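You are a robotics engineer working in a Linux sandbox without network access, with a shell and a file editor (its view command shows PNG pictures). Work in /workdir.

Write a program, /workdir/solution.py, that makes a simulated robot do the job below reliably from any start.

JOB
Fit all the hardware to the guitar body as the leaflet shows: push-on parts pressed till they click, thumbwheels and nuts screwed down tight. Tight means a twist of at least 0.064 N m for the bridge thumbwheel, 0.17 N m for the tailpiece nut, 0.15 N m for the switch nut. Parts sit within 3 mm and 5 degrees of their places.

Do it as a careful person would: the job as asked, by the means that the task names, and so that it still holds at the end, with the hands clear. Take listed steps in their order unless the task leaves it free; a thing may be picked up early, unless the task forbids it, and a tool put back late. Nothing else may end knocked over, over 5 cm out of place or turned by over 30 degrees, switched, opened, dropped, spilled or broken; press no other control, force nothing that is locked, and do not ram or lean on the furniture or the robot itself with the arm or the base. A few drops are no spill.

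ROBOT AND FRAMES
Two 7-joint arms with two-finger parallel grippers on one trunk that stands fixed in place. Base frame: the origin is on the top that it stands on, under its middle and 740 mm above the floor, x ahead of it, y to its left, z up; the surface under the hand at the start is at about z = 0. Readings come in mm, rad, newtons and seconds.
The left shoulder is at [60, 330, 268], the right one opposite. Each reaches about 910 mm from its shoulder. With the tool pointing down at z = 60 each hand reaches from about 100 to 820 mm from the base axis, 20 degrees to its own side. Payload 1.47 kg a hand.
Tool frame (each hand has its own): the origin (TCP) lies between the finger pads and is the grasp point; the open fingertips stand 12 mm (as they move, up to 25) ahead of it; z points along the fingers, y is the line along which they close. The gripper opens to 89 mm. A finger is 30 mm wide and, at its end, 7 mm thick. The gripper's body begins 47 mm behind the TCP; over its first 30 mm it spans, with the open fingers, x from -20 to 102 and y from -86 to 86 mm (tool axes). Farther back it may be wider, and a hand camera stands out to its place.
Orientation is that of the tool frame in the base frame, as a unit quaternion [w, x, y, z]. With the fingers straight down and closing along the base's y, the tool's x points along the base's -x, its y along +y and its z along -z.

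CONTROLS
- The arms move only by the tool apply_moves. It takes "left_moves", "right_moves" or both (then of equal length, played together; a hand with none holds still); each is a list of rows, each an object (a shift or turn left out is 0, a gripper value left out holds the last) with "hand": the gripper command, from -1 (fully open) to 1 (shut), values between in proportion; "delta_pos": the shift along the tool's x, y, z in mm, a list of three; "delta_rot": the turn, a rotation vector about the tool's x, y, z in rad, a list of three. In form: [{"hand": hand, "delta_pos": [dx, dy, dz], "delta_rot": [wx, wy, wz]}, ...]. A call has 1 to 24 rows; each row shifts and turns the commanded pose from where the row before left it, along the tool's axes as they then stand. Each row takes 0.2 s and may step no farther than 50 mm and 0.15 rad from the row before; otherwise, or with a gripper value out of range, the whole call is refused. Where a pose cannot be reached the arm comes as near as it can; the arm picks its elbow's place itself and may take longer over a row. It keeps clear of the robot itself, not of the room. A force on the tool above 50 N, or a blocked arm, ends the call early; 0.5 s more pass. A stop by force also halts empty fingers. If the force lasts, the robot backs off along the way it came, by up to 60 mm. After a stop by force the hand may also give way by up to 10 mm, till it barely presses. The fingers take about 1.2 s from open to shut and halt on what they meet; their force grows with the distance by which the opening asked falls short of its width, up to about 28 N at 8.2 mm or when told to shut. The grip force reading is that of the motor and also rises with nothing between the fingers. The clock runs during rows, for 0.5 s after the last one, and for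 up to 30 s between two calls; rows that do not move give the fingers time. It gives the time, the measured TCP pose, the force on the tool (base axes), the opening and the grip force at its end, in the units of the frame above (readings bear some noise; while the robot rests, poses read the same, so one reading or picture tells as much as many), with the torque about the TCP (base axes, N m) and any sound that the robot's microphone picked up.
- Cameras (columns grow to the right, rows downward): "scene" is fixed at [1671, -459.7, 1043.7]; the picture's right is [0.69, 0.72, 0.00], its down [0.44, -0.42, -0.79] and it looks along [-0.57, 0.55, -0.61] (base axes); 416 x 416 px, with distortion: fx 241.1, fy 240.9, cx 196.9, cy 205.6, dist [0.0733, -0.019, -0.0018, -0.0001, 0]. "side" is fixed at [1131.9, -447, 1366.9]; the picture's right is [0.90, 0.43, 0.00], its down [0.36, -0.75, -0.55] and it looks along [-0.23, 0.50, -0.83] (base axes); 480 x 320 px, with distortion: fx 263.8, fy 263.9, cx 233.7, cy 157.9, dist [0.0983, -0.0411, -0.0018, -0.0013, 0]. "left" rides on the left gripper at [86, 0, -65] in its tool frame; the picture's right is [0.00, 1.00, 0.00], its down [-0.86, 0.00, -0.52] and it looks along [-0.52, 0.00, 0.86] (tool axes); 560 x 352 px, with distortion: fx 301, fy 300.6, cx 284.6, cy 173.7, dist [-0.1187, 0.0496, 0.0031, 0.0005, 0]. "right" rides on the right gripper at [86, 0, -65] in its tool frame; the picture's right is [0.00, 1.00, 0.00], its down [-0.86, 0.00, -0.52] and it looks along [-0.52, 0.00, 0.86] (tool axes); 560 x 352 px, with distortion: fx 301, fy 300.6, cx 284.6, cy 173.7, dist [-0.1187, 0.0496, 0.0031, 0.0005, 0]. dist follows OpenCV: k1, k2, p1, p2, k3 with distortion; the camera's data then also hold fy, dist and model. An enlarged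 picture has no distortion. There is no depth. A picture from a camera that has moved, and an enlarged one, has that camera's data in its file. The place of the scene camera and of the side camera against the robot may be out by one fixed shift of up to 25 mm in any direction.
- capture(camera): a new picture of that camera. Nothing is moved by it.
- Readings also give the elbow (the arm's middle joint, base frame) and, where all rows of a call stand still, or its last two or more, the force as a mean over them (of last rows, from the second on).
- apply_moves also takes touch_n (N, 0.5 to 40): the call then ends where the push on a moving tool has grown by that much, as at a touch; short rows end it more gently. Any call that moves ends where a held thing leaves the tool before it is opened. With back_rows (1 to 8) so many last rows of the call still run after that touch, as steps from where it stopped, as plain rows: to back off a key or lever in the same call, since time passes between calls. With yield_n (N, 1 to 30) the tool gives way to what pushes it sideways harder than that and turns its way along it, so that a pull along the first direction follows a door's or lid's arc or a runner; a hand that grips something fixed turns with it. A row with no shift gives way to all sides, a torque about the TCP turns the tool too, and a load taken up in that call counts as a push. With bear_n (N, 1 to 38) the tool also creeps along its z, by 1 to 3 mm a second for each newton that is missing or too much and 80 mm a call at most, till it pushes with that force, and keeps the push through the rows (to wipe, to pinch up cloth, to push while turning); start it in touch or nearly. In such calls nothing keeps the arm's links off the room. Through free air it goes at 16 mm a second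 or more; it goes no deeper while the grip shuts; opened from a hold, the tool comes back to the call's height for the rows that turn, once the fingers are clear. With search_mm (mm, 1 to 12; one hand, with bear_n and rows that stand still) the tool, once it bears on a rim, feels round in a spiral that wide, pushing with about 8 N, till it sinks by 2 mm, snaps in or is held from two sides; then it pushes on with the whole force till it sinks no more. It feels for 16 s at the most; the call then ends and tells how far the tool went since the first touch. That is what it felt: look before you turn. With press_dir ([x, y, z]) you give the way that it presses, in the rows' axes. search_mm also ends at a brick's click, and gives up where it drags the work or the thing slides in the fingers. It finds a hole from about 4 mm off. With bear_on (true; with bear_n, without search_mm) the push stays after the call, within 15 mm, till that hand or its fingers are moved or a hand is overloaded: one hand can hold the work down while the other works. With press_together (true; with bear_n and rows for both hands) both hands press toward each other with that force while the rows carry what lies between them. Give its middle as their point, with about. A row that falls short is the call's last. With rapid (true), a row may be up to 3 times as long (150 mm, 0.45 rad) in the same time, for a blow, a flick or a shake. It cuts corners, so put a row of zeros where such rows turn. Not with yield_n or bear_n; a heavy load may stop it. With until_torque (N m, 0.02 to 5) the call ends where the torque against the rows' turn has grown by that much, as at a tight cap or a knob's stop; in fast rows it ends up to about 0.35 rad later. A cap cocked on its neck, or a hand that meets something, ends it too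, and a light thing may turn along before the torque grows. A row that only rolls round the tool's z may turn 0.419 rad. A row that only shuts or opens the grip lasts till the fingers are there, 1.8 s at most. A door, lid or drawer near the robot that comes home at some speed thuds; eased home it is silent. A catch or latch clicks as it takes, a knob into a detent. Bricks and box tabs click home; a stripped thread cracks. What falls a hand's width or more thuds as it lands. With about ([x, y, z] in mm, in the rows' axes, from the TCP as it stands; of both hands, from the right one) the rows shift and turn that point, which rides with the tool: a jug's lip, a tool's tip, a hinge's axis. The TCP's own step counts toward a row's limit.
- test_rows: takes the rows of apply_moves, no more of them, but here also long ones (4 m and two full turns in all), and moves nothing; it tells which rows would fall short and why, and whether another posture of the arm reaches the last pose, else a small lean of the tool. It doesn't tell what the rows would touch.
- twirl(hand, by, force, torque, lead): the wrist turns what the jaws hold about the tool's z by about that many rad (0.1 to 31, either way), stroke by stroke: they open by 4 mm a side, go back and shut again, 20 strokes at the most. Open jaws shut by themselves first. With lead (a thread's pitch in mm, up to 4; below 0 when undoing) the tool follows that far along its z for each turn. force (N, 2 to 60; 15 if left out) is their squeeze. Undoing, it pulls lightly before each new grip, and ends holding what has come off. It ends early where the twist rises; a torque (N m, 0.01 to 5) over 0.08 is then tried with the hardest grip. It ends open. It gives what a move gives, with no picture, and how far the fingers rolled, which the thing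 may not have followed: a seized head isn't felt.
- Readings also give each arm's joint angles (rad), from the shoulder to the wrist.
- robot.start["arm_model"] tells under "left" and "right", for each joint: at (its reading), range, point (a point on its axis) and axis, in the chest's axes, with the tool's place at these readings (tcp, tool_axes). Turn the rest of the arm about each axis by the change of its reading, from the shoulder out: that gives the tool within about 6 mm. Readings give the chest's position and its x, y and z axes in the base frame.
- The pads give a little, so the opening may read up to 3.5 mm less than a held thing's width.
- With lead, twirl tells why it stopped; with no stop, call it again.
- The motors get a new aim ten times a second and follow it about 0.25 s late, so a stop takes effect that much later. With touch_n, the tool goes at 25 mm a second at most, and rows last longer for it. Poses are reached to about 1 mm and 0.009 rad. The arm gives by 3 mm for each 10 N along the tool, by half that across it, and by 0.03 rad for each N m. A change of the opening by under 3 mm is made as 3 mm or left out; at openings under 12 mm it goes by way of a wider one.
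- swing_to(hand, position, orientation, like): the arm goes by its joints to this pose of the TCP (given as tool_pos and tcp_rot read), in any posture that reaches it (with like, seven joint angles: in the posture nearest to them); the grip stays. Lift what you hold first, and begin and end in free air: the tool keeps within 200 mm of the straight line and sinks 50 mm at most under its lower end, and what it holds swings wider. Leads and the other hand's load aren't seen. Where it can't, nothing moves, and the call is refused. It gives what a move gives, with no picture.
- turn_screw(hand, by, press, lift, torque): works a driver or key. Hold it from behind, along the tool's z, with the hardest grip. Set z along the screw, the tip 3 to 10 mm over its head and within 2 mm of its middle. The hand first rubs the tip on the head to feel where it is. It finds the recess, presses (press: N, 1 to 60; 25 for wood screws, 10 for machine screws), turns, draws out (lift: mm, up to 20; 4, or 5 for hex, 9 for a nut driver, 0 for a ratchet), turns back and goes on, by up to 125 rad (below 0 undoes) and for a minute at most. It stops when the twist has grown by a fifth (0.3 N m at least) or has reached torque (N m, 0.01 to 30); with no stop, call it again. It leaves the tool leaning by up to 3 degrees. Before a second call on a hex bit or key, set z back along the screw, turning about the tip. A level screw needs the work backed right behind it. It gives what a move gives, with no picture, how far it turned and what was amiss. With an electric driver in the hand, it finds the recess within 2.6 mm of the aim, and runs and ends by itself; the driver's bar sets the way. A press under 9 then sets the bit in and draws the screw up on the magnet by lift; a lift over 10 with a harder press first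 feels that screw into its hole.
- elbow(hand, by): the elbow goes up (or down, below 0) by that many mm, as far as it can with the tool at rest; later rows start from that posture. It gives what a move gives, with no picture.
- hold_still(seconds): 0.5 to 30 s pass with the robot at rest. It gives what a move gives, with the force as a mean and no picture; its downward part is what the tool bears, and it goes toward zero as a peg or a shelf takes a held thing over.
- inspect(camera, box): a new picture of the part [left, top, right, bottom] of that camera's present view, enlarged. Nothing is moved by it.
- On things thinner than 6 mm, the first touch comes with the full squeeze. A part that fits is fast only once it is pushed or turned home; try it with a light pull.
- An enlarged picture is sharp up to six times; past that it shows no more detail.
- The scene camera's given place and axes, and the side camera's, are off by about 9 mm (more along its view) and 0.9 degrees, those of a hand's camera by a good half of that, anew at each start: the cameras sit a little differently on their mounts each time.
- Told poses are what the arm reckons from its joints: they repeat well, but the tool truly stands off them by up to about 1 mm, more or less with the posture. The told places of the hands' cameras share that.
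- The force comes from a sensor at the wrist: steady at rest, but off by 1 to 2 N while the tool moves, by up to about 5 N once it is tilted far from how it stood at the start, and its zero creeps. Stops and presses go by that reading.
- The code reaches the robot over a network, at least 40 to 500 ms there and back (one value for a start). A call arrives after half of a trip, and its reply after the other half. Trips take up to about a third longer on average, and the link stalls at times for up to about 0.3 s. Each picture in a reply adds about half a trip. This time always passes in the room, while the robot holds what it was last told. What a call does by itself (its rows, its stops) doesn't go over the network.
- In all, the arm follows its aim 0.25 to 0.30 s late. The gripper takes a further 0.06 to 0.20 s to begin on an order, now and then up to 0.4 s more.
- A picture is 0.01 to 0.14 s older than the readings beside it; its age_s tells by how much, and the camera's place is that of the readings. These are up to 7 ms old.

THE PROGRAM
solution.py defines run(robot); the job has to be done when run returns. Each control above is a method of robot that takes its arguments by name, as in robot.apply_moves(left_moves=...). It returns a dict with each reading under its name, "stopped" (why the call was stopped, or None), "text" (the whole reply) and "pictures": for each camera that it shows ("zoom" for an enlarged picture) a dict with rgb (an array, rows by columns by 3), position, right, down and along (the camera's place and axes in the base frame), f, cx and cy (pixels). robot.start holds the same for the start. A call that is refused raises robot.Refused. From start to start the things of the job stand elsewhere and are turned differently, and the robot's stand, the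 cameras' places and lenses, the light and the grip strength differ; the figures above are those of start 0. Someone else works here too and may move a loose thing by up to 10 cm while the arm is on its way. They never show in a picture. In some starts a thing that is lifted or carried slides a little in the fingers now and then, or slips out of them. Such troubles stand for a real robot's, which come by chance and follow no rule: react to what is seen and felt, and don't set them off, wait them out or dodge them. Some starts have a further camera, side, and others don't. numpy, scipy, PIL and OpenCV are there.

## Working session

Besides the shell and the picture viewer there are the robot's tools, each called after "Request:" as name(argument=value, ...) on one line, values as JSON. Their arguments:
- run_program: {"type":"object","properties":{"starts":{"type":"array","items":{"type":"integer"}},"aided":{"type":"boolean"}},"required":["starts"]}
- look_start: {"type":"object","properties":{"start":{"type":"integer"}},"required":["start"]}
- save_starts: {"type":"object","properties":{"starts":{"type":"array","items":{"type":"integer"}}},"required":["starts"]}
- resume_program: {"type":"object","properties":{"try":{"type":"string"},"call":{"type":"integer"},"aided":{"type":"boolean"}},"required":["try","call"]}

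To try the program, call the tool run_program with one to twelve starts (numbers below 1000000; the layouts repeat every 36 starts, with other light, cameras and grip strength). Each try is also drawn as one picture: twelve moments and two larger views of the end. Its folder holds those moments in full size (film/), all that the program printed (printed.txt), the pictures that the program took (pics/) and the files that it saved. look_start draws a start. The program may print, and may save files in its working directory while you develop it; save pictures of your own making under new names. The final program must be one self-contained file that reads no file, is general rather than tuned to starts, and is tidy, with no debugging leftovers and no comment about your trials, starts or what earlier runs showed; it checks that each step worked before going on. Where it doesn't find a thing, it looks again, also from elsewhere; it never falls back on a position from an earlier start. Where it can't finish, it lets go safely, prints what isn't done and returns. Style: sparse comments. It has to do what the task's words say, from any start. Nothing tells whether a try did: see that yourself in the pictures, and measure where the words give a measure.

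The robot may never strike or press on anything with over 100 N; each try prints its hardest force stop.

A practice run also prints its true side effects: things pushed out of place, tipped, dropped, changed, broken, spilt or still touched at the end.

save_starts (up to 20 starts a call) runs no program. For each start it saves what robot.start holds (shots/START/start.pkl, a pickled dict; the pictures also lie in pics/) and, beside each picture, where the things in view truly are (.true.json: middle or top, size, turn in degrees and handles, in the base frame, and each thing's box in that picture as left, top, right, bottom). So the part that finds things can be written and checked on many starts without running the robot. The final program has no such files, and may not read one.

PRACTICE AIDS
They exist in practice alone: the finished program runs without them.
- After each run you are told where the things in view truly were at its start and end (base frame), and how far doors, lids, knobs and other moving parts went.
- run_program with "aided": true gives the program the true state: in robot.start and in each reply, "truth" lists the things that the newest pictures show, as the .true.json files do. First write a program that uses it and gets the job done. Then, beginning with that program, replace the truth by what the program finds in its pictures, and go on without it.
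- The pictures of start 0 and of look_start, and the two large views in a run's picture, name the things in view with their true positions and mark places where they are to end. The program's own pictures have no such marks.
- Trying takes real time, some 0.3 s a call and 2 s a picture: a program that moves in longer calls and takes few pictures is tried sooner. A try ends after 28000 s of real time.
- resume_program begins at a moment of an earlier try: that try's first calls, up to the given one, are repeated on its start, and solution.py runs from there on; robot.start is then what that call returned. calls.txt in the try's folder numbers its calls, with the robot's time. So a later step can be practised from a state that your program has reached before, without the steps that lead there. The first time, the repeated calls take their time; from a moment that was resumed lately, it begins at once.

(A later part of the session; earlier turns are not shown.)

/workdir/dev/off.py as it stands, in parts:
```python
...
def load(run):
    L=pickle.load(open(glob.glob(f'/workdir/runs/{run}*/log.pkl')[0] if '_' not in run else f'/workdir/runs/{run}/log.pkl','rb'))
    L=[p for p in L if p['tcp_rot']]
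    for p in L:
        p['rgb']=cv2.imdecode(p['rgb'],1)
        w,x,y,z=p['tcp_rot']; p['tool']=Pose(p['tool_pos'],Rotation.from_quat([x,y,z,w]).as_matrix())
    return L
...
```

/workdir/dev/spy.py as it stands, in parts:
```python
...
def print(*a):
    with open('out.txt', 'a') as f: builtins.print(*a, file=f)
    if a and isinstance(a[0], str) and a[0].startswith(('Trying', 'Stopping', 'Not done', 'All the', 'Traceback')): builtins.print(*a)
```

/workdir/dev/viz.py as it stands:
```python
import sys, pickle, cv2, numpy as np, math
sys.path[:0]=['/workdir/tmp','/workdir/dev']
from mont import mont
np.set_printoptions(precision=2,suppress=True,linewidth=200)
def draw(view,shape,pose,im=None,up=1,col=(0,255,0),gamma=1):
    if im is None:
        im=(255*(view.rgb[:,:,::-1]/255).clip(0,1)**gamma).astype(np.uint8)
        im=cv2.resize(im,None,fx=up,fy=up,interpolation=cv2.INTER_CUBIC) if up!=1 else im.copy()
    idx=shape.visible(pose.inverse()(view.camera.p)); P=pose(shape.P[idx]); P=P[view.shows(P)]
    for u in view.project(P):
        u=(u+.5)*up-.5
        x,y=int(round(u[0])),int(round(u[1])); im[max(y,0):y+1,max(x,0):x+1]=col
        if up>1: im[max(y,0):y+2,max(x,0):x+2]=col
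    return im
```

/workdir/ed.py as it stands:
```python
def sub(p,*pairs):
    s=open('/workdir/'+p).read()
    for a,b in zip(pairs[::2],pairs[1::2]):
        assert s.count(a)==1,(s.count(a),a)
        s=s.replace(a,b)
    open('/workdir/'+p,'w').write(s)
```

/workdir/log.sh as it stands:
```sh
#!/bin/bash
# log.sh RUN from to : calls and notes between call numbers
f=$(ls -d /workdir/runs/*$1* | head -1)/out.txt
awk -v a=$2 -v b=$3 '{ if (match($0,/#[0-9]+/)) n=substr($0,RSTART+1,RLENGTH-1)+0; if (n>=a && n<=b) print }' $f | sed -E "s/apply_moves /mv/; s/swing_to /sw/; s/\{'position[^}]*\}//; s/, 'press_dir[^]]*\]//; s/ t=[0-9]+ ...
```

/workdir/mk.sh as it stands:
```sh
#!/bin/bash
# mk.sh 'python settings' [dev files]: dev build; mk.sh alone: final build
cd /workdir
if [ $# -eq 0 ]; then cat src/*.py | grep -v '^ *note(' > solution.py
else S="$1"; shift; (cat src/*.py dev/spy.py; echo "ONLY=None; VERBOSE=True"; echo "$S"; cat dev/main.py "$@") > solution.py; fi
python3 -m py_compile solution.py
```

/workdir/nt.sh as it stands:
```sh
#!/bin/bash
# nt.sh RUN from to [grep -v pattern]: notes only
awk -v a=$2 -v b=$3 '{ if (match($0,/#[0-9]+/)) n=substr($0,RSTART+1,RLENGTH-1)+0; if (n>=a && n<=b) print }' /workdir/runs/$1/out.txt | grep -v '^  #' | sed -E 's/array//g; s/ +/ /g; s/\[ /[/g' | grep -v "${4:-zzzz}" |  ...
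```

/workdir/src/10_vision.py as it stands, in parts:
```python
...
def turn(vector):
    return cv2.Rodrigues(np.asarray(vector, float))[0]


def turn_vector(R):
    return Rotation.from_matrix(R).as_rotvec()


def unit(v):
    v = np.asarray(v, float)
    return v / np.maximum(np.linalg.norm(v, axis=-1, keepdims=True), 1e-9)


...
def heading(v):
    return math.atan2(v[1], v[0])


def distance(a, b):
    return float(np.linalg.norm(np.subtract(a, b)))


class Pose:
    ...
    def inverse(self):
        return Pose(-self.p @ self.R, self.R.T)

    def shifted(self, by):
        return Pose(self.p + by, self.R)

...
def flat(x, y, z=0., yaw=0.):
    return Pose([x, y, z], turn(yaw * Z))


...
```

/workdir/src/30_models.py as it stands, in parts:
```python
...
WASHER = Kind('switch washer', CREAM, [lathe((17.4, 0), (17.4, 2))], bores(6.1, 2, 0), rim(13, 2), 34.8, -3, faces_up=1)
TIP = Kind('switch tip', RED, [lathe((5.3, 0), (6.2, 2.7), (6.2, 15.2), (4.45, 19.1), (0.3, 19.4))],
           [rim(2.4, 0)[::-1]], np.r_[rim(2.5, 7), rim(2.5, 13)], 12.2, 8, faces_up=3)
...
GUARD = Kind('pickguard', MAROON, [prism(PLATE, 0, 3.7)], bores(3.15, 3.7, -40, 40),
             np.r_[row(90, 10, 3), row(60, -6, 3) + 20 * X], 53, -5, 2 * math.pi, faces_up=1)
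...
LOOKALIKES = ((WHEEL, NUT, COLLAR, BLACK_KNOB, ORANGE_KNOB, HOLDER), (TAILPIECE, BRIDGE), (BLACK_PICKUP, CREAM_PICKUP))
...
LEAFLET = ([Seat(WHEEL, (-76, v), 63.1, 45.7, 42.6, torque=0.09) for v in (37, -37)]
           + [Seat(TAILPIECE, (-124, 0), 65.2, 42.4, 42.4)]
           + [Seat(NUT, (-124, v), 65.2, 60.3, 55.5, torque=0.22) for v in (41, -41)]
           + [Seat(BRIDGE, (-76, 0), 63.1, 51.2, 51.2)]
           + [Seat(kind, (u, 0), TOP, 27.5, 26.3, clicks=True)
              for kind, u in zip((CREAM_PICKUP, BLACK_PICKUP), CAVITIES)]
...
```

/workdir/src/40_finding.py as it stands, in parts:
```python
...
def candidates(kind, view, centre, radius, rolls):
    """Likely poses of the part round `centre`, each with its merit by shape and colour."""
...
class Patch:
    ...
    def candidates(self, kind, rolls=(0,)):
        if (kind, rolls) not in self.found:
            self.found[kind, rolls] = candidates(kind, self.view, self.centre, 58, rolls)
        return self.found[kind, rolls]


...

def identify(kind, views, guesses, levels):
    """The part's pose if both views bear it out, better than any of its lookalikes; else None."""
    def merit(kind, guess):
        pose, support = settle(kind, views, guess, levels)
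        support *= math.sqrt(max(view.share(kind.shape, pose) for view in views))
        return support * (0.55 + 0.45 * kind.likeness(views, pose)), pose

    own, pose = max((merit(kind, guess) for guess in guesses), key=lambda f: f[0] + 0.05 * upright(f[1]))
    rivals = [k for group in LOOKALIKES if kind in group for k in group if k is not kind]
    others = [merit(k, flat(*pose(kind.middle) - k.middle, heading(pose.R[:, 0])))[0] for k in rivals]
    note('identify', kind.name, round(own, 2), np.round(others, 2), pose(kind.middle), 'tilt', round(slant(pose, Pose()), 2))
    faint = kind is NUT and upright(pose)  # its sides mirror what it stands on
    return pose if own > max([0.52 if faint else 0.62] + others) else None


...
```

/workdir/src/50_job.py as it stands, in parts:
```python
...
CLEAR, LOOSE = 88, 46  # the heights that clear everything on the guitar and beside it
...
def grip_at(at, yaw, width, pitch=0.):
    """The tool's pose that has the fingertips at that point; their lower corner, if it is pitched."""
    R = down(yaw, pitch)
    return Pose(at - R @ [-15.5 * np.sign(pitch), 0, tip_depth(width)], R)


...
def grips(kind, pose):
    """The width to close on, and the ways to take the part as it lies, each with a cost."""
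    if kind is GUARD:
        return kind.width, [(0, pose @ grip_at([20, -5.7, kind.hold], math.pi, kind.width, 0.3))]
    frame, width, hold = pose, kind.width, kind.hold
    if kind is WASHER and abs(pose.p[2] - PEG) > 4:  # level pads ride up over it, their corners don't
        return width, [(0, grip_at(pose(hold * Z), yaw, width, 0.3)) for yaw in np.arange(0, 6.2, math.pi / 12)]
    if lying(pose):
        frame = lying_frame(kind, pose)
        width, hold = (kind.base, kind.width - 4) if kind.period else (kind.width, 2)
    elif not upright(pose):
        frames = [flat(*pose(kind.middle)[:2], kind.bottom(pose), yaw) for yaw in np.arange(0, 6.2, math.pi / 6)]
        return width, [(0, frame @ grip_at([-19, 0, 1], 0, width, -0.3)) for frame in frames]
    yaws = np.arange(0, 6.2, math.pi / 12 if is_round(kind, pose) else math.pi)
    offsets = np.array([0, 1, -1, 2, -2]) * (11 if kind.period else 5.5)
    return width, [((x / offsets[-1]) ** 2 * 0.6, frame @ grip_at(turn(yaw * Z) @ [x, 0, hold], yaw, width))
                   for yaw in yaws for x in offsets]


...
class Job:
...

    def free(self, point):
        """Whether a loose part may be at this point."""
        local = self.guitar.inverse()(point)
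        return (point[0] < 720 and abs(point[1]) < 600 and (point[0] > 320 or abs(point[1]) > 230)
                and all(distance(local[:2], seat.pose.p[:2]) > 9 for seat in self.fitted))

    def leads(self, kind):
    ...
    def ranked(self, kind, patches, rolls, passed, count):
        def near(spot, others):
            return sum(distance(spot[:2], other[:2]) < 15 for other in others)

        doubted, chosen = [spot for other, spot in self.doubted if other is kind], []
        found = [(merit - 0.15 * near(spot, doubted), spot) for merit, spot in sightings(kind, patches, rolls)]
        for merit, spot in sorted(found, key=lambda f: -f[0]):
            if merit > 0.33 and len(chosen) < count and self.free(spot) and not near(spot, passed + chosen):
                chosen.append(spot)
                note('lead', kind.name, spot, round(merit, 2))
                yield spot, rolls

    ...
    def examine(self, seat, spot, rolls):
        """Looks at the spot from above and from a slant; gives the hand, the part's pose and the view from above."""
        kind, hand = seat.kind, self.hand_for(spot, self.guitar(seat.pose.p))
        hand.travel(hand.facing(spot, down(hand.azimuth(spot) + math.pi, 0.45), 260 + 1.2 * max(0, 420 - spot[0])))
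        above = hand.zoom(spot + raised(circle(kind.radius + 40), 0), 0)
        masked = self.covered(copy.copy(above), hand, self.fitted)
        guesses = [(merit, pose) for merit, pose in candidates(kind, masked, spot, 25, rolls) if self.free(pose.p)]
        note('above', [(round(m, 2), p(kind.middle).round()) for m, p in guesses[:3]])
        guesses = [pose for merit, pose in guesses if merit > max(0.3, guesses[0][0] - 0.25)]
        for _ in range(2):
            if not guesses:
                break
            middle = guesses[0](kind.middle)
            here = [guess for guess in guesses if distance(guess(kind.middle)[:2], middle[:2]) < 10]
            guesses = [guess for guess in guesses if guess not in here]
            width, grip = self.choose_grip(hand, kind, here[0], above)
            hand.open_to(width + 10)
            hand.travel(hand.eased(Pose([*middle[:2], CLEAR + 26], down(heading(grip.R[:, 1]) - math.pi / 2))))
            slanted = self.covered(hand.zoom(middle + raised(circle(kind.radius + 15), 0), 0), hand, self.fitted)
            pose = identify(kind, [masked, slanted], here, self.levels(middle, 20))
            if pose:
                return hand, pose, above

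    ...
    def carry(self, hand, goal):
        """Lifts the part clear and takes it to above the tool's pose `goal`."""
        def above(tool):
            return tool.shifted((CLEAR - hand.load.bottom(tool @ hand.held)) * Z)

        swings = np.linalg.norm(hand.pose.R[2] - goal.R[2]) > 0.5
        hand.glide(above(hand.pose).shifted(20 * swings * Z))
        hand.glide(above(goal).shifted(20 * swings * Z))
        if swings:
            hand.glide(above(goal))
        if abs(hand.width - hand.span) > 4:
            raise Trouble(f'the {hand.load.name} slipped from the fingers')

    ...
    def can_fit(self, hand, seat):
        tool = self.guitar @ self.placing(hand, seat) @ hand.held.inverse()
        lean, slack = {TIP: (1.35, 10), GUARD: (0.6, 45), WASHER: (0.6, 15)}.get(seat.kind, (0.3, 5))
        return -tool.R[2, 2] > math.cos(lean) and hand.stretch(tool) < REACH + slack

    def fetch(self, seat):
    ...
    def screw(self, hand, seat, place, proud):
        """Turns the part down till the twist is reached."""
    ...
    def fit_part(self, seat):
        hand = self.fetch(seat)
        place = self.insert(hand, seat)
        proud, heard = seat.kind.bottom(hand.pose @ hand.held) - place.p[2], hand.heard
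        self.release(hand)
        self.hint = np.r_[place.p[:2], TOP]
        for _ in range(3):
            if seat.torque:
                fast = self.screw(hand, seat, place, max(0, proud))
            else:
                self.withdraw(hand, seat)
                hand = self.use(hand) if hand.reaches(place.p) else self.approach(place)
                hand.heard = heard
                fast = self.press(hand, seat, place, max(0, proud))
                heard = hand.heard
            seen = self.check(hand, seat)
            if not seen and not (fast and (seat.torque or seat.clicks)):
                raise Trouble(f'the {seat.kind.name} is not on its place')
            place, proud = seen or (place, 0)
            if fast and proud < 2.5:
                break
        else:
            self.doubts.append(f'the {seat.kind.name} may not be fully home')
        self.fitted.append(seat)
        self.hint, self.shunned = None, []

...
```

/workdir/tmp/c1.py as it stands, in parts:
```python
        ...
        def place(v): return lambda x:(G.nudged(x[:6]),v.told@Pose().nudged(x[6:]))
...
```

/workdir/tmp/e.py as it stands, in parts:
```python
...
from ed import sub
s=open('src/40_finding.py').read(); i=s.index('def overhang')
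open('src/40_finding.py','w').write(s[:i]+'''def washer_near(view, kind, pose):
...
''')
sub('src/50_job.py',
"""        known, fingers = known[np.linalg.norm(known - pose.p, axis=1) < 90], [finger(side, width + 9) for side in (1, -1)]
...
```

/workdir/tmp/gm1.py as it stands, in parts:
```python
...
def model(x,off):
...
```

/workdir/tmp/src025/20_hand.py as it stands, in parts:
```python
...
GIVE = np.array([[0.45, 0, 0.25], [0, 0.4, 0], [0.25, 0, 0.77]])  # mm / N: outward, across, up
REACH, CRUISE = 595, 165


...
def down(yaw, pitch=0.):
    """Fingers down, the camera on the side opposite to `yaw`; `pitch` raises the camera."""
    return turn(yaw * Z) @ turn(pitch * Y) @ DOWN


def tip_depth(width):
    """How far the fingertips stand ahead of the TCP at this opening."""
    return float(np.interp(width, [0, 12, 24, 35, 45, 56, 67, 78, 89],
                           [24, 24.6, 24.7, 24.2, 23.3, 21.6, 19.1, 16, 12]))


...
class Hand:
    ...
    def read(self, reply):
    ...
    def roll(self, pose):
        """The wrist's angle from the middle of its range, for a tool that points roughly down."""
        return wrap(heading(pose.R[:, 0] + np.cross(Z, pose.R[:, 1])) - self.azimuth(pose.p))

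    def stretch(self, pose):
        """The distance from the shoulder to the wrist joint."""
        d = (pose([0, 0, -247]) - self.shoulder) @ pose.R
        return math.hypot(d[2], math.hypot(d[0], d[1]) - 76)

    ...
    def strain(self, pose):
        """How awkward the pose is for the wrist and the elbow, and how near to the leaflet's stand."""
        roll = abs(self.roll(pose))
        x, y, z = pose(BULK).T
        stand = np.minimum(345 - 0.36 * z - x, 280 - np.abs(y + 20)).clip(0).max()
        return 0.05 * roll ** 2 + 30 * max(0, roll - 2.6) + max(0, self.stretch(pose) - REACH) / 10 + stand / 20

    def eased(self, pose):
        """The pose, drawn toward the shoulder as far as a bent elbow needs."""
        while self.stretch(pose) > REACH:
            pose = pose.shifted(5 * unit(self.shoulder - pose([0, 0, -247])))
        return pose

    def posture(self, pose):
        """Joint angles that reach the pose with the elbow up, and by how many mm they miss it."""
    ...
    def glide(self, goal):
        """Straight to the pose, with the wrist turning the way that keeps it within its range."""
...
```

```bash
cd /workdir; ./log.sh 027_start129 494 661 | grep -v "swr\|swl" | cut -c1-150 | head -150
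```

```text
#495 above [(0.89,([ 411.,-419.,18.])),(0.36,([ 403.,-396.,21.]))]
#495 grip own 0 crowd 0.94 clash 0.0 strain 0.15 roll 1.74
 #496 mvr p=[361.2,-406.3,196.2] F=[0.2,-0.4,0.4] w=62.9 
 #498 mvr p=[410.7,-419.3,114.7] F=[-0.2,-0.5,0.4] w=62.9 
#499 identify pickguard 0.9 [] [ 410.71 -419.02 19.85] tilt 0.0
#499 grip own 0 crowd 0.89 clash 0.0 strain 0.15 roll 1.74
 #500 mvr p=[410.3,-419.3,114.7] F=[0.1,-0.1,0.0] w=62.9 
 #501 mvr p=[416.3,-391.0,113.6] F=[0.0,-0.3,0.1] w=62.9 
 #502 mvr p=[416.2,-389.9,74.6] F=[0.1,-0.2,0.2] w=62.9 
 #503 mvr T p=[416.9,-391.6,39.1] F=[0.4,-0.1,0.4] w=62.9 
 #504 mvr p=[416.5,-391.6,39.2] F=[-0.7,-0.5,0.6] w=53.1 g=26.6 
 #505 mvr p=[416.0,-391.7,110.0] F=[-0.1,0.0,-0.1] w=53.1 g=26.9 
 #506 mvr p=[548.3,-129.0,107.8] F=[0.3,0.0,-0.2] w=4.9 g=1.3 STOP:row 8 the held thing left the tool 
Trying again: the right hand was stopped on its way (stopped in row 8 (right hand): the held thing left the tool; the commanded pose is now the measur
 #507 mvr p=[548.4,-129.3,108.1] F=[-0.1,-0.2,0.1] w=11.9 
 #508 mvr p=[548.4,-129.6,113.2] F=[0.5,-0.5,0.4] w=11.9 
 #509 mvr p=[548.3,-129.6,165.5] F=[0.4,0.0,0.2] w=11.9 
#511 above []
 #512 mvr p=[490.6,-157.3,347.5] F=[0.3,0.0,0.4] w=11.9 
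#514 lead pickguard [ 525.14 -207.88 48.33] 0.7
#516 above [(0.58,([ 525.,-206.,54.]))]
#516 grip own 0 crowd 5.72 clash 9.19 strain 0.1 roll 1.4
 #517 mvr p=[476.0,-220.7,213.9] F=[0.4,0.0,0.4] w=62.9 
 #519 mvr p=[524.8,-206.6,113.6] F=[0.3,0.1,0.7] w=62.9 
#520 identify pickguard 0.9 [] [ 525.65 -208.37 60.69] tilt 0.34
#520 grip own 0 crowd 6.02 clash 7.11 strain 0.1 roll 1.41
 #521 mvr p=[524.9,-206.7,113.9] F=[0.3,0.0,0.5] w=62.9 
 #522 mvr p=[532.7,-183.6,114.5] F=[-0.2,0.1,0.4] w=62.9 
 #523 mvr T p=[532.1,-183.1,86.6] F=[-1.1,0.0,0.6] w=62.3 STOP:row 11 touch 
 #524 mvr p=[532.7,-183.9,88.9] F=[-0.1,0.4,0.0] w=62.3 
 #525 mvr p=[534.7,-186.1,99.2] F=[0.2,-0.6,6.7] w=24.4 g=7.4 
Trying again: the pickguard was not gripped.
 #526 mvr p=[536.3,-185.4,94.7] F=[0.6,-0.6,3.9] w=30.7 
 #527 mvr p=[532.5,-183.3,107.5] F=[0.3,0.2,0.3] w=30.7 
 #528 mvr p=[531.3,-184.0,165.9] F=[0.1,0.1,-0.1] w=30.7 
#530 above [(0.74,([ 543.,-201.,58.]))]
#530 grip own 0 crowd 5.14 clash 6.59 strain 0.1 roll 1.44
 #531 mvr p=[476.4,-220.9,224.7] F=[0.3,-0.2,0.4] w=62.9 
 #533 mvr p=[543.0,-200.5,113.9] F=[-0.1,-0.1,0.6] w=62.9 
#534 identify pickguard 0.89 [] [ 543.59 -203.48 55.31] tilt 0.2
#534 grip own 0 crowd 5.14 clash 6.68 strain 0.11 roll 1.47
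 #535 mvr p=[542.9,-200.8,113.6] F=[0.0,0.2,0.5] w=62.9 
 #536 mvr p=[543.2,-178.6,113.2] F=[-0.1,-0.5,-0.1] w=62.9 
 #537 mvr T p=[543.9,-178.3,84.4] F=[0.4,0.8,0.1] w=62.9 STOP:row 12 touch 
 #538 mvr p=[543.9,-179.0,87.1] F=[1.8,0.0,-0.5] w=62.3 
 #539 mvr p=[542.5,-179.6,91.7] F=[0.3,-0.3,0.0] w=0.0 g=20.3 STOP:row 1 the held thing left the tool 
Trying again: the pickguard was not gripped.
 #540 mvr p=[542.5,-179.7,91.9] F=[-0.1,-0.3,0.2] w=8.1 
 #541 mvr p=[543.0,-180.5,113.8] F=[0.2,-0.4,0.0] w=8.1 
 #542 mvr p=[542.7,-180.3,164.6] F=[0.3,0.1,0.1] w=8.1 
#544 above [(0.7,([ 550.,-196.,58.]))]
#544 grip own 0 crowd 5.55 clash 3.58 strain 0.09 roll 1.36
 #545 mvr p=[494.3,-216.5,218.8] F=[0.0,-0.3,0.5] w=62.3 
 #547 mvr p=[550.1,-196.6,113.5] F=[0.2,0.0,0.5] w=62.3 
#548 identify pickguard 0.85 [] [ 550.15 -198.98 56.14] tilt 0.2
#548 grip own 0 crowd 4.92 clash 3.53 strain 0.1 roll 1.38
 #549 mvr p=[549.9,-196.6,113.6] F=[0.5,-0.2,0.1] w=62.3 
 #550 mvr p=[552.7,-174.4,113.4] F=[0.3,-0.3,0.1] w=62.3 
 #551 mvr T p=[551.9,-173.5,84.1] F=[0.0,1.5,0.3] w=62.3 STOP:row 12 touch 
 #552 mvr p=[552.2,-174.4,85.7] F=[-0.2,1.4,0.4] w=62.3 
 #553 mvr p=[551.8,-175.2,86.8] F=[-1.2,0.2,2.8] w=50.5 g=27.5 
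 #554 mvr p=[551.8,-174.5,131.0] F=[0.0,0.1,0.2] w=21.2 g=1.4 STOP:row 2 the held thing left the tool 
Trying again: the right hand was stopped on its way (stopped in row 2 (right hand): the held thing left the tool; the commanded pose is now the measur
 #555 mvr p=[551.7,-174.9,164.6] F=[0.0,0.0,-0.4] w=0.0 g=23.1 
#557 above [(0.69,([ 550.,-194.,58.]))]
#557 grip own 0 crowd 4.94 clash 3.35 strain 0.08 roll 1.25
 #558 mvr p=[500.1,-211.4,207.7] F=[0.0,0.1,0.5] w=62.3 
 #560 mvr p=[549.6,-194.2,114.4] F=[0.4,-0.1,0.6] w=62.3 
#561 identify pickguard 0.87 [] [ 549.45 -196.64 56.6 ] tilt 0.2
#561 grip own 0 crowd 4.52 clash 3.4 strain 0.08 roll 1.27
 #562 mvr p=[549.3,-194.2,114.2] F=[0.5,0.0,0.5] w=62.3 
 #563 mvr p=[555.0,-172.2,114.2] F=[0.3,-0.3,0.2] w=62.3 
 #564 mvr T p=[555.3,-172.0,88.8] F=[-0.2,0.8,0.7] w=62.3 STOP:row 11 touch 
 #565 mvr p=[555.8,-172.7,91.6] F=[0.4,0.1,0.0] w=62.3 
 #566 mvr p=[554.8,-173.1,92.4] F=[-0.5,-1.1,3.7] w=0.0 g=21.7 
Trying again: the pickguard was not gripped.
 #567 mvr p=[555.4,-172.9,92.3] F=[0.0,-1.2,3.6] w=0.0 g=1.0 
 #568 mvr p=[554.7,-172.9,112.9] F=[0.2,0.1,-0.3] w=7.5 
 #569 mvr p=[555.1,-173.4,165.6] F=[0.1,0.1,0.1] w=7.5 
#571 find guitar [542.36 -64.11 0. ] 0.8
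#590 lead pickguard [ 536.49 -206.33 46.6 ] 0.41
#593 above [(0.74,([ 539.,-194.,59.]))]
#593 grip own 0 crowd 6.83 clash 4.08 strain 0.08 roll 1.23
 #594 mvr p=[486.7,-218.9,212.1] F=[0.4,-0.2,0.3] w=63.2 
 #596 mvr p=[539.6,-194.4,114.2] F=[0.6,-0.2,0.3] w=63.2 
#597 identify pickguard 0.89 [] [ 538.63 -196.85 56.75] tilt 0.2
#597 grip own 0 crowd 6.31 clash 6.4 strain 0.08 roll 1.25
 #598 mvr p=[539.6,-194.4,114.0] F=[0.4,0.2,-0.1] w=63.2 
 #599 mvr p=[544.1,-172.2,114.0] F=[0.1,0.2,0.0] w=63.2 
 #600 mvr T p=[544.0,-172.2,88.4] F=[-0.4,0.7,0.7] w=63.2 STOP:row 11 touch 
 #601 mvr p=[543.9,-174.0,92.0] F=[0.5,0.0,0.0] w=63.2 
 #602 mvr p=[543.5,-174.3,92.0] F=[-1.6,-1.0,2.7] w=0.0 g=21.6 
Trying again: the pickguard was not gripped.
 #603 mvr p=[544.9,-174.2,92.7] F=[1.1,-0.3,1.8] w=7.5 
 #604 mvr p=[543.7,-173.5,112.6] F=[0.4,-0.1,0.5] w=8.1 
 #605 mvr p=[543.9,-173.5,164.6] F=[0.3,0.0,-0.3] w=8.1 
#607 above []
 #608 mvr p=[485.8,-197.0,361.1] F=[0.3,-0.2,0.4] w=8.1 
#612 find guitar [542.31 -64.12 0. ] 0.8
#631 lead pickguard [ 512.75 -177.58 39.95] 0.33
#634 above []
#636 find guitar [542.26 -63.98 0. ] 0.79
#655 lead pickguard [ 534.18 -212.54 15.26] 0.43
#658 above []
#658 lead pickguard [ 528.8 -231.65 12.93] 0.34
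 #659 mvr p=[477.9,-242.5,178.4] F=[0.2,-0.1,0.2] w=8.1 
#660 above [(0.23,([ 545.,-208.,17.])),(0.07,([ 554.,-257.,14.])),(0.07,([ 536.,-256.,18.]))]
Stopping: no loose pickguard is to be seen.
Not done: pickguard not fitted; switch washer not fitted; switch nut not fitted; switch tip not fitted; black knob not fitted; black knob not fitted; 
```

```bash
cd /workdir; ./pic.py 027_start129 3 0.75 514 516 520 561 597 607 2>&1 | tail -3; cat pic.py
```

```text
#!/usr/bin/env python3
# pic.py RUN cols scale n n a-b ... : pictures by Spy number
exec(open('/workdir/dev/off.py').read())
run=os.path.basename(glob.glob(f'/workdir/runs/*{sys.argv[1]}*')[0]) if (os:=__import__('os')) else 0
L=load(run); sel=[]
for a in sys.argv[4:]:
    lo,hi=(map(int,a.split('-')) if '-' in a else (int(a),int(a))); sel+=[p for p in L if lo<=p['n']<=hi]
ims=[]
for p in sel:
    im=(255*(p['rgb'][:,:,::-1]/p['white'][::-1]/255).clip(0,1)**.7).astype(np.uint8).copy() if 'white' in p else p['rgb'][:,:,::-1].copy()
    im=cv2.resize(im,(560,352)); cv2.putText(im,str(p['n']),(3,22),0,.8,(0,255,255),2); ims.append(im)
mont(ims,'/workdir/tmp/a.png',int(sys.argv[2]),float(sys.argv[3]))
```

View /workdir/tmp/a.png

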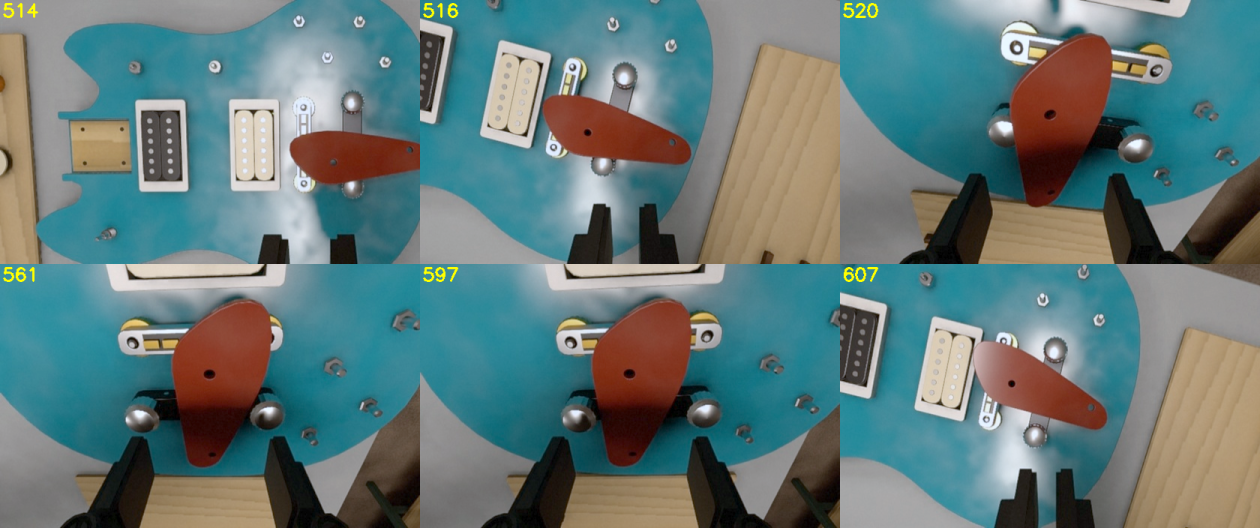

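```bash
cd /workdir; cat dev/off.py | head -40; cat > tmp/tipj.py <<'EOF'
exec(open('/workdir/dev/off.py').read())
import re,os
for r in sorted(glob.glob('/workdir/runs/027_*')):
    t=open(r+'/out.txt').read()
    m=re.search(r'#(\d+) == switch tip',t); e=re.search(r'#(\d+) == black knob',t)
    if not m: continue
    a,b=int(m.group(1)),int(e.group(1))
    L=pickle.load(open(r+'/log.pkl','rb'))
    for p in L:
        if a<p['n']<b and p['tcp_rot']:
            w,x,y,z=p['tcp_rot']; R=Rotation.from_quat([x,y,z,w]).as_matrix()
            if R[2,2]>-0.7 and not (p['n']+1 in [q['n'] for q in L]):
                P=Pose(p['tool_pos'],R); print(r[-3:],p['n'],p['hand'][0],np.round(P.p),'wrist',P([0,0,-247]).round(),np.round(p['joint angles'],1))
EOF
OMP_NUM_THREADS=1 python3 tmp/tipj.py
```

```text
import sys, glob, pickle, time; sys.path[:0]=['/workdir/dev','/workdir/tmp']
for f in sorted(glob.glob('/workdir/src/*.py')): exec(compile(open(f).read(),f,'exec'))
from viz import *
def load(run):
    L=pickle.load(open(glob.glob(f'/workdir/runs/{run}*/log.pkl')[0] if '_' not in run else f'/workdir/runs/{run}/log.pkl','rb'))
    L=[p for p in L if p['tcp_rot']]
    for p in L:
        p['rgb']=cv2.imdecode(p['rgb'],1)
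        w,x,y,z=p['tcp_rot']; p['tool']=Pose(p['tool_pos'],Rotation.from_quat([x,y,z,w]).as_matrix())
    return L
def view(p,mount=None):
    return View(p,mount or Pose(*p['mount']),[(p['tool'], finger(side, p['grip_width']), 1.5) for side in (1,-1)],p.get('white',1.))
SURVEY=['016_start14']+[f'017_start{s}' for s in (4,9,13,22,27,65,108)]
def cal2(run,h):
    c=pickle.load(open('/workdir/tmp/cal2.pkl','rb'))[run,h]; return Pose(*c[:2]),Pose(*c[2:])
KINDS={'saddle bridge':BRIDGE,'tailpiece':TAILPIECE,'switch washer':WASHER,'black pickup':BLACK_PICKUP,'cream pickup':CREAM_PICKUP,'pickup ring':RING,'bridge thumbwheel':WHEEL,'tailpiece nut':NUT,'volume knob':ORANGE_KNOB,'tone knob':BLACK_KNOB,'switch nut':COLLAR,'switch tip':TIP,'pickguard':GUARD}
def things(L):
    T=[]
    for p in L:
        t=p['truth'] or []
        for o in (t['things'] if isinstance(t,dict) else t):
            if not any(o['name']==q['name'] and distance(o['centre'],q['centre'])<5 for q in T): T.append(o)
    return T
PAIRS=['018_start63']+[f'019_start{s}' for s in (59,36,52,48,43,44)]
def small(p,c,lim=4.):
    v=view(p); s=lim/v.scale(np.array(c,float))
    if s>=1: return v
    q=dict(p); H,W=p['rgb'].shape[:2]; w,h=round(W*s),round(H*s); sx,sy=w/W,h/H
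    q['rgb']=cv2.resize(p['rgb'],(w,h),interpolation=cv2.INTER_AREA); q['f']=p['f']*sx; q['fy']=p.get('fy',p['f'])*sy; q['cx']=(p['cx']+.5)*sx-.5; q['cy']=(p['cy']+.5)*sy-.5
    return view(q)
def note(*a): pass
114 615 l [446.  73. 102.] wrist [400. 297. 194.] [ 0.2  0.7 -0.2  2.3 -1.3 -1.3  0.2]
118 636 l [422.  88. 102.] wrist [359. 308. 193.] [ 0.3  0.1 -0.1  2.6  1.9  1.1 -2.8]
119 638 l [425.  83. 100.] wrist [367. 305. 191.] [ 0.3  0.2 -0.1  2.6  1.9  1.1 -2.8]
123 626 l [423.  87. 103.] wrist [385. 313. 195.] [ 0.3  0.2 -0.2  2.6  1.7  1.1 -2.7]
125 602 l [419.  73. 102.] wrist [399. 301. 193.] [ 0.2  0.2 -0.   2.5  1.7  1.1 -2.7]
125 677 l [419.  71. 102.] wrist [400. 300. 194.] [ 0.2  0.2 -0.1  2.5  1.7  1.1 -2.7]
126 598 l [425.  88. 102.] wrist [315. 289. 194.] [ 0.4  0.1 -0.1  2.7  2.2  1.  -2.8]
127 558 l [438. 190. 102.] wrist [278. 354. 194.] [ 0.8 -0.  -0.8  2.9  2.3  0.9 -2.9]
128 599 l [419. 184. 102.] wrist [309. 386. 194.] [ 0.8  0.  -0.8  2.8  1.8  1.1 -2.8]
133 561 l [416. 184. 104.] wrist [255. 348. 195.] [ 1.6 -1.5 -1.9  3.1  0.1 -0.7 -1.8]
134 627 l [432.  86. 102.] wrist [323. 288. 194.] [ 0.4  0.1 -0.1  2.7  2.2  1.  -2.8]
142 544 l [422. 190. 103.] wrist [261. 354. 194.] [ 1.6 -1.3 -2.   3.  -0.3 -0.7 -1.5]
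```

```bash
cd /workdir; cat > tmp/ik.py <<'EOF'
exec(open('/workdir/dev/off.py').read())
s=pickle.load(open('/workdir/shots/0/start.pkl','rb'))
class H(Hand):
    def __init__(h,name):
        h.name=name; h.side=1 if name=='left' else -1
        h.model={k:np.array(v) for k,v in s['arm_model'][name].items()}
        h.chest=Pose(s['chest position'],np.array(s['chest axes']).T); h.shoulder=h.chest(h.model['point'][0])
def fk(h,q):
    m=h.model; T=Pose(); pts=[]
    for i in range(7):
        pts.append(h.chest(T(m['point'][i])))
        R=turn(unit(m['axis'][i])*(q[i]-m['at'][i])); T=T@Pose(m['point'][i]-R@m['point'][i],R)
    return h.chest@T@Pose(m['tcp'],m['tool_axes'].T),pts
def track(h,q,pose):
    def e(x):
        t=fk(h,x)[0]; return np.r_[t.p-pose.p,200*turn_vector(t.R@pose.R.T),3*x[2]]
    return least_squares(e,q).x
if __name__=='__main__':
  np.set_printoptions(precision=2,suppress=True)
  h=H('left')
  for sw in ((436,50),(430,170),(455,90)):
    for hd in (50,60,70,80,90,100,110,120):
        yaw=math.radians(hd)
        q=np.array(h.posture(Pose([*sw,130],down(yaw)))[0])
        for p in np.linspace(0,1.19,8):
            P=Pose([*sw,102],down(yaw,p)); q=track(h,q,P)
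        pts=fk(h,q)[1]
        print(sw,hd,'W',P([0,0,-247]).round(),'q',q,'elbow',pts[3].round(),'wrist',pts[4].round(),'roll %.2f stretch %.0f'%(h.roll(P),h.stretch(P)))
EOF
OMP_NUM_THREADS=1 python3 tmp/ik.py
```

```text
(436, 50) 50 W [583. 226. 194.] q [ 0.2   0.62 -0.    1.85  0.95  1.55 -2.57] elbow [270. 288. 475.] wrist [537. 234. 253.] roll -1.63 stretch 470
(436, 50) 60 W [551. 249. 194.] q [ 0.18  0.53 -0.    2.01  1.08  1.44 -2.58] elbow [251. 295. 493.] wrist [503. 248. 253.] roll -1.45 stretch 430
(436, 50) 70 W [514. 265. 194.] q [ 0.18  0.45  0.    2.16  1.23  1.33 -2.6 ] elbow [232. 299. 509.] wrist [469. 256. 254.] roll -1.28 stretch 390
(436, 50) 80 W [476. 276. 194.] q [ 0.19  0.37 -0.    2.29  1.4   1.23 -2.63] elbow [211. 301. 523.] wrist [435. 258. 255.] roll -1.11 stretch 350
(436, 50) 90 W [436. 279. 194.] q [ 0.22  0.29  0.    2.41  1.6   1.13 -2.67] elbow [191. 301. 534.] wrist [401. 254. 256.] roll -0.93 stretch 312
(436, 50) 100 W [396. 276. 194.] q [ 0.27  0.22 -0.    2.52  1.83  1.05 -2.72] elbow [171. 299. 542.] wrist [370. 245. 258.] roll -0.76 stretch 280
(436, 50) 110 W [358. 265. 194.] q [ 0.34  0.16  0.    2.6   2.09  0.97 -2.78] elbow [153. 297. 549.] wrist [342. 231. 260.] roll -0.58 stretch 255
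(436, 50) 120 W [321. 249. 194.] q [ 0.42  0.12  0.    2.66  2.38  0.9  -2.87] elbow [138. 295. 553.] wrist [317. 215. 262.] roll -0.41 stretch 241
(430, 170) 50 W [577. 346. 194.] q [-0.04  0.59  0.    1.9   0.76  1.65 -2.68] elbow [266. 338. 483.] wrist [535. 348. 257.] roll -1.86 stretch 462
(430, 170) 60 W [545. 369. 194.] q [-0.08  0.51 -0.    2.04  0.87  1.55 -2.67] elbow [248. 344. 498.] wrist [502. 364. 256.] roll -1.69 stretch 426
(430, 170) 70 W [508. 385. 194.] q [-0.11  0.43  0.    2.18  1.    1.46 -2.67] elbow [228. 348. 513.] wrist [467. 374. 256.] roll -1.51 stretch 388
(430, 170) 80 W [470. 396. 194.] q [-0.12  0.35  0.    2.32  1.13  1.36 -2.68] elbow [208. 348. 526.] wrist [432. 377. 257.] roll -1.34 stretch 348
(430, 170) 90 W [430. 399. 194.] q [-0.13  0.27  0.    2.45  1.29  1.28 -2.7 ] elbow [186. 346. 537.] wrist [397. 374. 257.] roll -1.16 stretch 308
(430, 170) 100 W [390. 396. 194.] q [-0.11  0.19 -0.    2.57  1.48  1.2  -2.73] elbow [165. 342. 546.] wrist [364. 365. 258.] roll -0.99 stretch 269
(430, 170) 110 W [352. 385. 194.] q [-0.08  0.11  0.    2.68  1.69  1.12 -2.76] elbow [143. 336. 554.] wrist [334. 351. 259.] roll -0.81 stretch 233
(430, 170) 120 W [315. 369. 194.] q [-0.01  0.03  0.    2.78  1.94  1.05 -2.81] elbow [122. 331. 559.] wrist [307. 333. 260.] roll -0.64 stretch 203
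(455, 90) 50 W [602. 266. 194.] q [ 0.11  0.66  0.    1.79  0.89  1.61 -2.58] elbow [279. 305. 468.] wrist [556. 273. 253.] roll -1.72 stretch 485
(455, 90) 60 W [570. 289. 194.] q [ 0.09  0.57  0.    1.95  1.01  1.5  -2.58] elbow [261. 312. 487.] wrist [523. 288. 253.] roll -1.55 stretch 446
(455, 90) 70 W [533. 305. 194.] q [ 0.08  0.48  0.    2.1   1.14  1.39 -2.6 ] elbow [242. 316. 503.] wrist [488. 296. 254.] roll -1.37 stretch 406
(455, 90) 80 W [495. 316. 194.] q [ 0.08  0.4   0.    2.24  1.3   1.28 -2.62] elbow [221. 317. 518.] wrist [453. 298. 255.] roll -1.20 stretch 366
(455, 90) 90 W [455. 319. 194.] q [ 0.1   0.32  0.    2.37  1.48  1.19 -2.65] elbow [201. 316. 530.] wrist [419. 294. 256.] roll -1.02 stretch 326
(455, 90) 100 W [415. 316. 194.] q [ 0.14  0.24 -0.    2.48  1.7   1.1  -2.7 ] elbow [180. 313. 540.] wrist [387. 285. 257.] roll -0.85 stretch 291
(455, 90) 110 W [377. 305. 194.] q [ 0.2   0.18 -0.    2.58  1.94  1.02 -2.75] elbow [161. 310. 547.] wrist [358. 271. 259.] roll -0.68 stretch 261
(455, 90) 120 W [340. 289. 194.] q [ 0.27  0.12 -0.    2.65  2.21  0.94 -2.83] elbow [145. 306. 552.] wrist [333. 253. 261.] roll -0.50 stretch 240
```

```bash
cd /workdir; for k in "tailpiece \[" "bridge" "switch washer"; do echo "== $k"; for r in runs/027_*; do awk -v k="$k" '/== /{on=($0 ~ "== "k)} on && /probe|eased/{p=$NF} on && /pressed/{q=q" "$NF} on && /check proud/{gsub(/\]/," "); c=c" "$(NF-4)} END{printf "%s|%s|%s   ", p,q,c}' $r/out.txt; done; echo; done 2>/dev/null; ./nt.sh 027_start125 560 700 "grip own" | head -40
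```

```text
== tailpiece \[

== bridge
0.8| 0.9| 0.73   -0.8| 1.6| 0.14   -0.6| 0.6| 0.67   0.0| 0.7| 0.04   2.6| 1.0| 0.99   0.5| 0.5| 0.36   0.8| 0.3| -0.49   1.0| 1.7| -0.24   1.2| 1.6| 1.09   0.3| 0.8| 0.28   0.9| 0.8| 0.28   1.1| 1.1| 1.08   
== switch washer
-9.0| 0.8| -0.88   -6.9| 0.6| 0.36   -8.4| -0.1| -0.66   -6.6| 0.7| 1.06   -8.2| 0.9| 0.91   -8.1| -0.2| 0.69   -7.5| 0.2| 0.54   -6.4| 0.6| 0.9   ||   -7.0| 0.9| 0.56   -7.6| 0.1| 0.37   -7.5| 0.7| 0.54   
#566 guitar [521.9 -72.39 -0.04] 95.15 support 0.75
#566 check proud [0.1 -0.15 -0.61] support 0.79 colour 1.0
#566 == switch tip [128. 90. 60.3]
#566 lead switch tip [590.46 395.54 -0.92] 0.85
#569 above [(0.91, ([591., 396., 5.])), (0.36, ([585., 396., 5.])), (0.31, ([595., 395., 1.]))]
#573 identify switch tip 0.88 [] [590.71 395.66 6.2 ] tilt 1.57
#581 guitar [522.99 -70.44 -0.04] 95.14 support 0.93
#583 set down 41.990716799194914
#589 above [(0.93, ([444., -88., 48.])), (0.34, ([446., -92., 49.])), (0.3, ([442., -83., 52.]))]
#593 identify switch tip 0.82 [] [444.66 -87.84 48.2 ] tilt 1.57
#602 held [2.44 -0.14 -0.83] 0.0 0.92 [1.46 -0.05 0.2 ] -0.01 0.93
#602 guitar [522.5 -72.66 0.27] 95.0 support 0.79
#605 probe [-3.98 -0.35] off [0.8 2.99] proud 5.9
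#607 probe [0. 0.] off [-0.88 0.14] proud 5.1
#608 eased 3.7
#612 probe [1.2 0. ] off [0.56 -1.34] proud 5.9
#616 eased 5.9
#619 probe [-1.2 0. ] off [0.24 1.14] proud 5.7
#620 eased 5.8
#623 probe [0.6 1.04] off [-0.83 -0.46] proud 4.8
#624 eased 3.6
#627 probe [-0.6 -1.04] off [1.52 0.24] proud 5.5
#628 eased 5.5
#631 probe [-0.6 1.04] off [-1.05 -0.18] proud 3.8
#640 guitar [522.29 -69.97 -0.13] 95.13 support 0.93
#640 check proud [0.02 0.02 -1.6 ] support 0.32 colour 0.0
Trying again: the switch tip is not on its place.
#643 above [(0.56, ([395., 20., 43.])), (0.42, ([397., 23., 49.])), (0.42, ([397., 23., 45.]))]
#647 identify switch tip 0.86 [] [392.66 20.64 48.2 ] tilt 1.57
#654 guitar [522.71 -70.66 -0.35] 95.13 support 0.92
#658 set down 42.10282894038979
#664 above [(0.92, ([443., -88., 48.])), (0.28, ([442., -83., 53.])), (0.27, ([442., -83., 48.]))]
#668 identify switch tip 0.84 [] [444.03 -87.95 48.2 ] tilt 1.57
#677 held [1.94 0.26 -0.53] 0.0 0.84 [1.48 0.29 0.47] 0.02 0.93
#677 guitar [522.41 -72.66 0.18] 95.0 support 0.82
#680 probe [-3.98 -0.35] off [0.63 3.82] proud 5.1
#682 probe [0. 0.] off [-0.79 -0.62] proud 4.4
#683 eased 4.2
#686 probe [1.2 0. ] off [0.53 -1.81] proud 5.1
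#689 eased 5.1
```

```bash
cd /workdir; python3 - <<'EOF'
from ed import sub
sub('src/20_hand.py',
"""        stand = np.minimum(345 - 0.36 * z - x, 280 - np.abs(y + 20)).clip(0).max()
""",
"""        stand = np.minimum(345 - 0.36 * z - x, 280 - np.abs(y + 20)).clip(0).max()
        stand += max(0, math.hypot(*pose.R[:2, 2]) - 0.5) * max(0, 510 - pose(WRIST)[0])  # a low forearm
""",
"""        d = (pose([0, 0, -247]) - self.shoulder) @ pose.R""", """        d = (pose(WRIST) - self.shoulder) @ pose.R""",
"""unit(self.shoulder - pose([0, 0, -247]))""", """unit(self.shoulder - pose(WRIST))""",
"""REACH, CRUISE = 595, 165
""", """WRIST, REACH, CRUISE = -247 * Z, 595, 165
""",
'''def tip_depth(width):''', '''def plumb(pose):
    """Fingers down, closing along the same line as at that pose."""
    return down(heading(pose.R[:, 1]) - math.pi / 2)


def tip_depth(width):''')
sub('src/50_job.py',
"""        swings = np.linalg.norm(hand.pose.R[2] - goal.R[2]) > 0.5
        hand.glide(above(hand.pose).shifted(20 * swings * Z))
        hand.glide(above(goal).shifted(20 * swings * Z))
        if swings:
            hand.glide(above(goal))
""",
"""        if distance(hand.pose.R[2], goal.R[2]) > 0.5:  # it travels upright and leans only when it is there
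            for tool in (hand.pose, Pose(hand.pose.p, plumb(hand.pose)), Pose(goal.p, plumb(goal)), goal):
                hand.glide(above(tool).shifted(20 * Z))
        else:
            hand.glide(above(hand.pose))
        hand.glide(above(goal))
""",
"""Pose([*middle[:2], CLEAR + 26], down(heading(grip.R[:, 1]) - math.pi / 2))""", """Pose([*middle[:2], CLEAR + 26], plumb(grip))""",
"""        return kind.width, [(0, pose @ grip_at([20, -5.7, kind.hold], math.pi, kind.width, 0.3))]
""",
"""        return kind.width, [((x - 20) / 15, pose @ grip_at([x, -5.7, kind.hold], math.pi, kind.width, 0.3))
                            for x in (20, 26, 32, 38)]
""",
'''    def free(self, point):
        """Whether a loose part may be at this point."""
        local = self.guitar.inverse()(point)
        return (point[0] < 720 and abs(point[1]) < 600 and (point[0] > 320 or abs(point[1]) > 230)
                and all(distance(local[:2], seat.pose.p[:2]) > 9 for seat in self.fitted))
''',
'''    def free(self, kind, point):
        """Whether a loose part of that kind may be at this point."""
        local = self.guitar.inverse()(point)
        taken = [seat.pose.p for seat in self.fitted if seat.kind in [kind] + lookalikes(kind)]
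        return (point[0] < 720 and abs(point[1]) < 600 and (point[0] > 320 or abs(point[1]) > 230)
                and all(distance(local[:2], place[:2]) > 9 for place in taken))
''',
"self.free(spot)", "self.free(kind, spot)",
"""        guesses = [(merit, pose) for merit, pose in candidates(kind, masked, spot, 25, rolls) if self.free(pose.p)]
""",
"""        guesses = [guess for guess in candidates(kind, masked, spot, 25, rolls) if self.free(kind, guess[1].p)]
""",
"""        lean, slack = {TIP: (1.35, 10), GUARD: (0.6, 45), WASHER: (0.6, 15)}.get(seat.kind, (0.3, 5))
        return -tool.R[2, 2] > math.cos(lean) and hand.stretch(tool) < REACH + slack
""",
"""        nearer = hand is min(self.hands, key=lambda hand: distance(hand.shoulder, tool.p))
        lean = {TIP: 1.35, GUARD: 0.6, WASHER: 0.6}.get(seat.kind, 0.3)
        slack = 45 if nearer or seat.kind is GUARD else 5
        return -tool.R[2, 2] > math.cos(lean) and hand.stretch(tool) < REACH + slack
""",
"""                fast = self.screw(hand, seat, place, max(0, proud))
            else:
""",
"""                fast = self.screw(hand, seat, place, max(0, proud))
            elif not seat.clicks and proud < 2:
                fast = True
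            else:
""")
sub('src/40_finding.py',
"""    rivals = [k for group in LOOKALIKES if kind in group for k in group if k is not kind]
    others = [merit(k, flat(*pose(kind.middle) - k.middle, heading(pose.R[:, 0])))[0] for k in rivals]
""",
"""    others = [merit(k, flat(*pose(kind.middle) - k.middle, heading(pose.R[:, 0])))[0] for k in lookalikes(kind)]
""",
'''def identify(kind''', '''def lookalikes(kind):
    return [other for group in LOOKALIKES if kind in group for other in group if other is not kind]


def identify(kind''')
EOF
grep -n "def fit_part" -A32 src/50_job.py
```

```text
508:    def fit_part(self, seat):
509-        hand = self.fetch(seat)
510-        place = self.insert(hand, seat)
511-        proud, heard = seat.kind.bottom(hand.pose @ hand.held) - place.p[2], hand.heard
512-        self.release(hand)
513-        self.hint = np.r_[place.p[:2], TOP]
514-        for _ in range(3):
515-            if seat.torque:
516-                fast = self.screw(hand, seat, place, max(0, proud))
517-            elif not seat.clicks and proud < 2:
518-                fast = True
519-            else:
520-                self.withdraw(hand, seat)
521-                hand = self.use(hand) if hand.reaches(place.p) else self.approach(place)
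522-                hand.heard = heard
523-                fast = self.press(hand, seat, place, max(0, proud))
524-                heard = hand.heard
525-            seen = self.check(hand, seat)
526-            if not seen and not (fast and (seat.torque or seat.clicks)):
527-                raise Trouble(f'the {seat.kind.name} is not on its place')
528-            place, proud = seen or (place, 0)
529-            if fast and proud < 2.5:
530-                break
531-        else:
532-            self.doubts.append(f'the {seat.kind.name} may not be fully home')
533-        self.fitted.append(seat)
534-        self.hint, self.shunned = None, []
535-
536-    def approach(self, place):
537-        hand = self.hand_for(place.p)
538-        hand.travel(Pose([*place.p[:2], CLEAR + 26], down(hand.azimuth(place.p) + math.pi)))
539-        return hand
540-
```

```bash
cd /workdir; python3 - <<'EOF'
from ed import sub
sub('src/50_job.py',
"""        nearer = hand is min(self.hands, key=lambda hand: distance(hand.shoulder, tool.p))
""",
"""        nearer = hand.side * self.guitar(seat.pose.p)[1] >= 0
""")
EOF
cat > dev/done.py <<'EOF'

_Job3 = Job
class Job(_Job3):
    def __init__(s, robot):
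        _Job3.__init__(s, robot); s.fitted = list(LEAFLET[:DONE])
EOF
./mk.sh 'ONLY=[13,17]'
```

```text
(no output)
```

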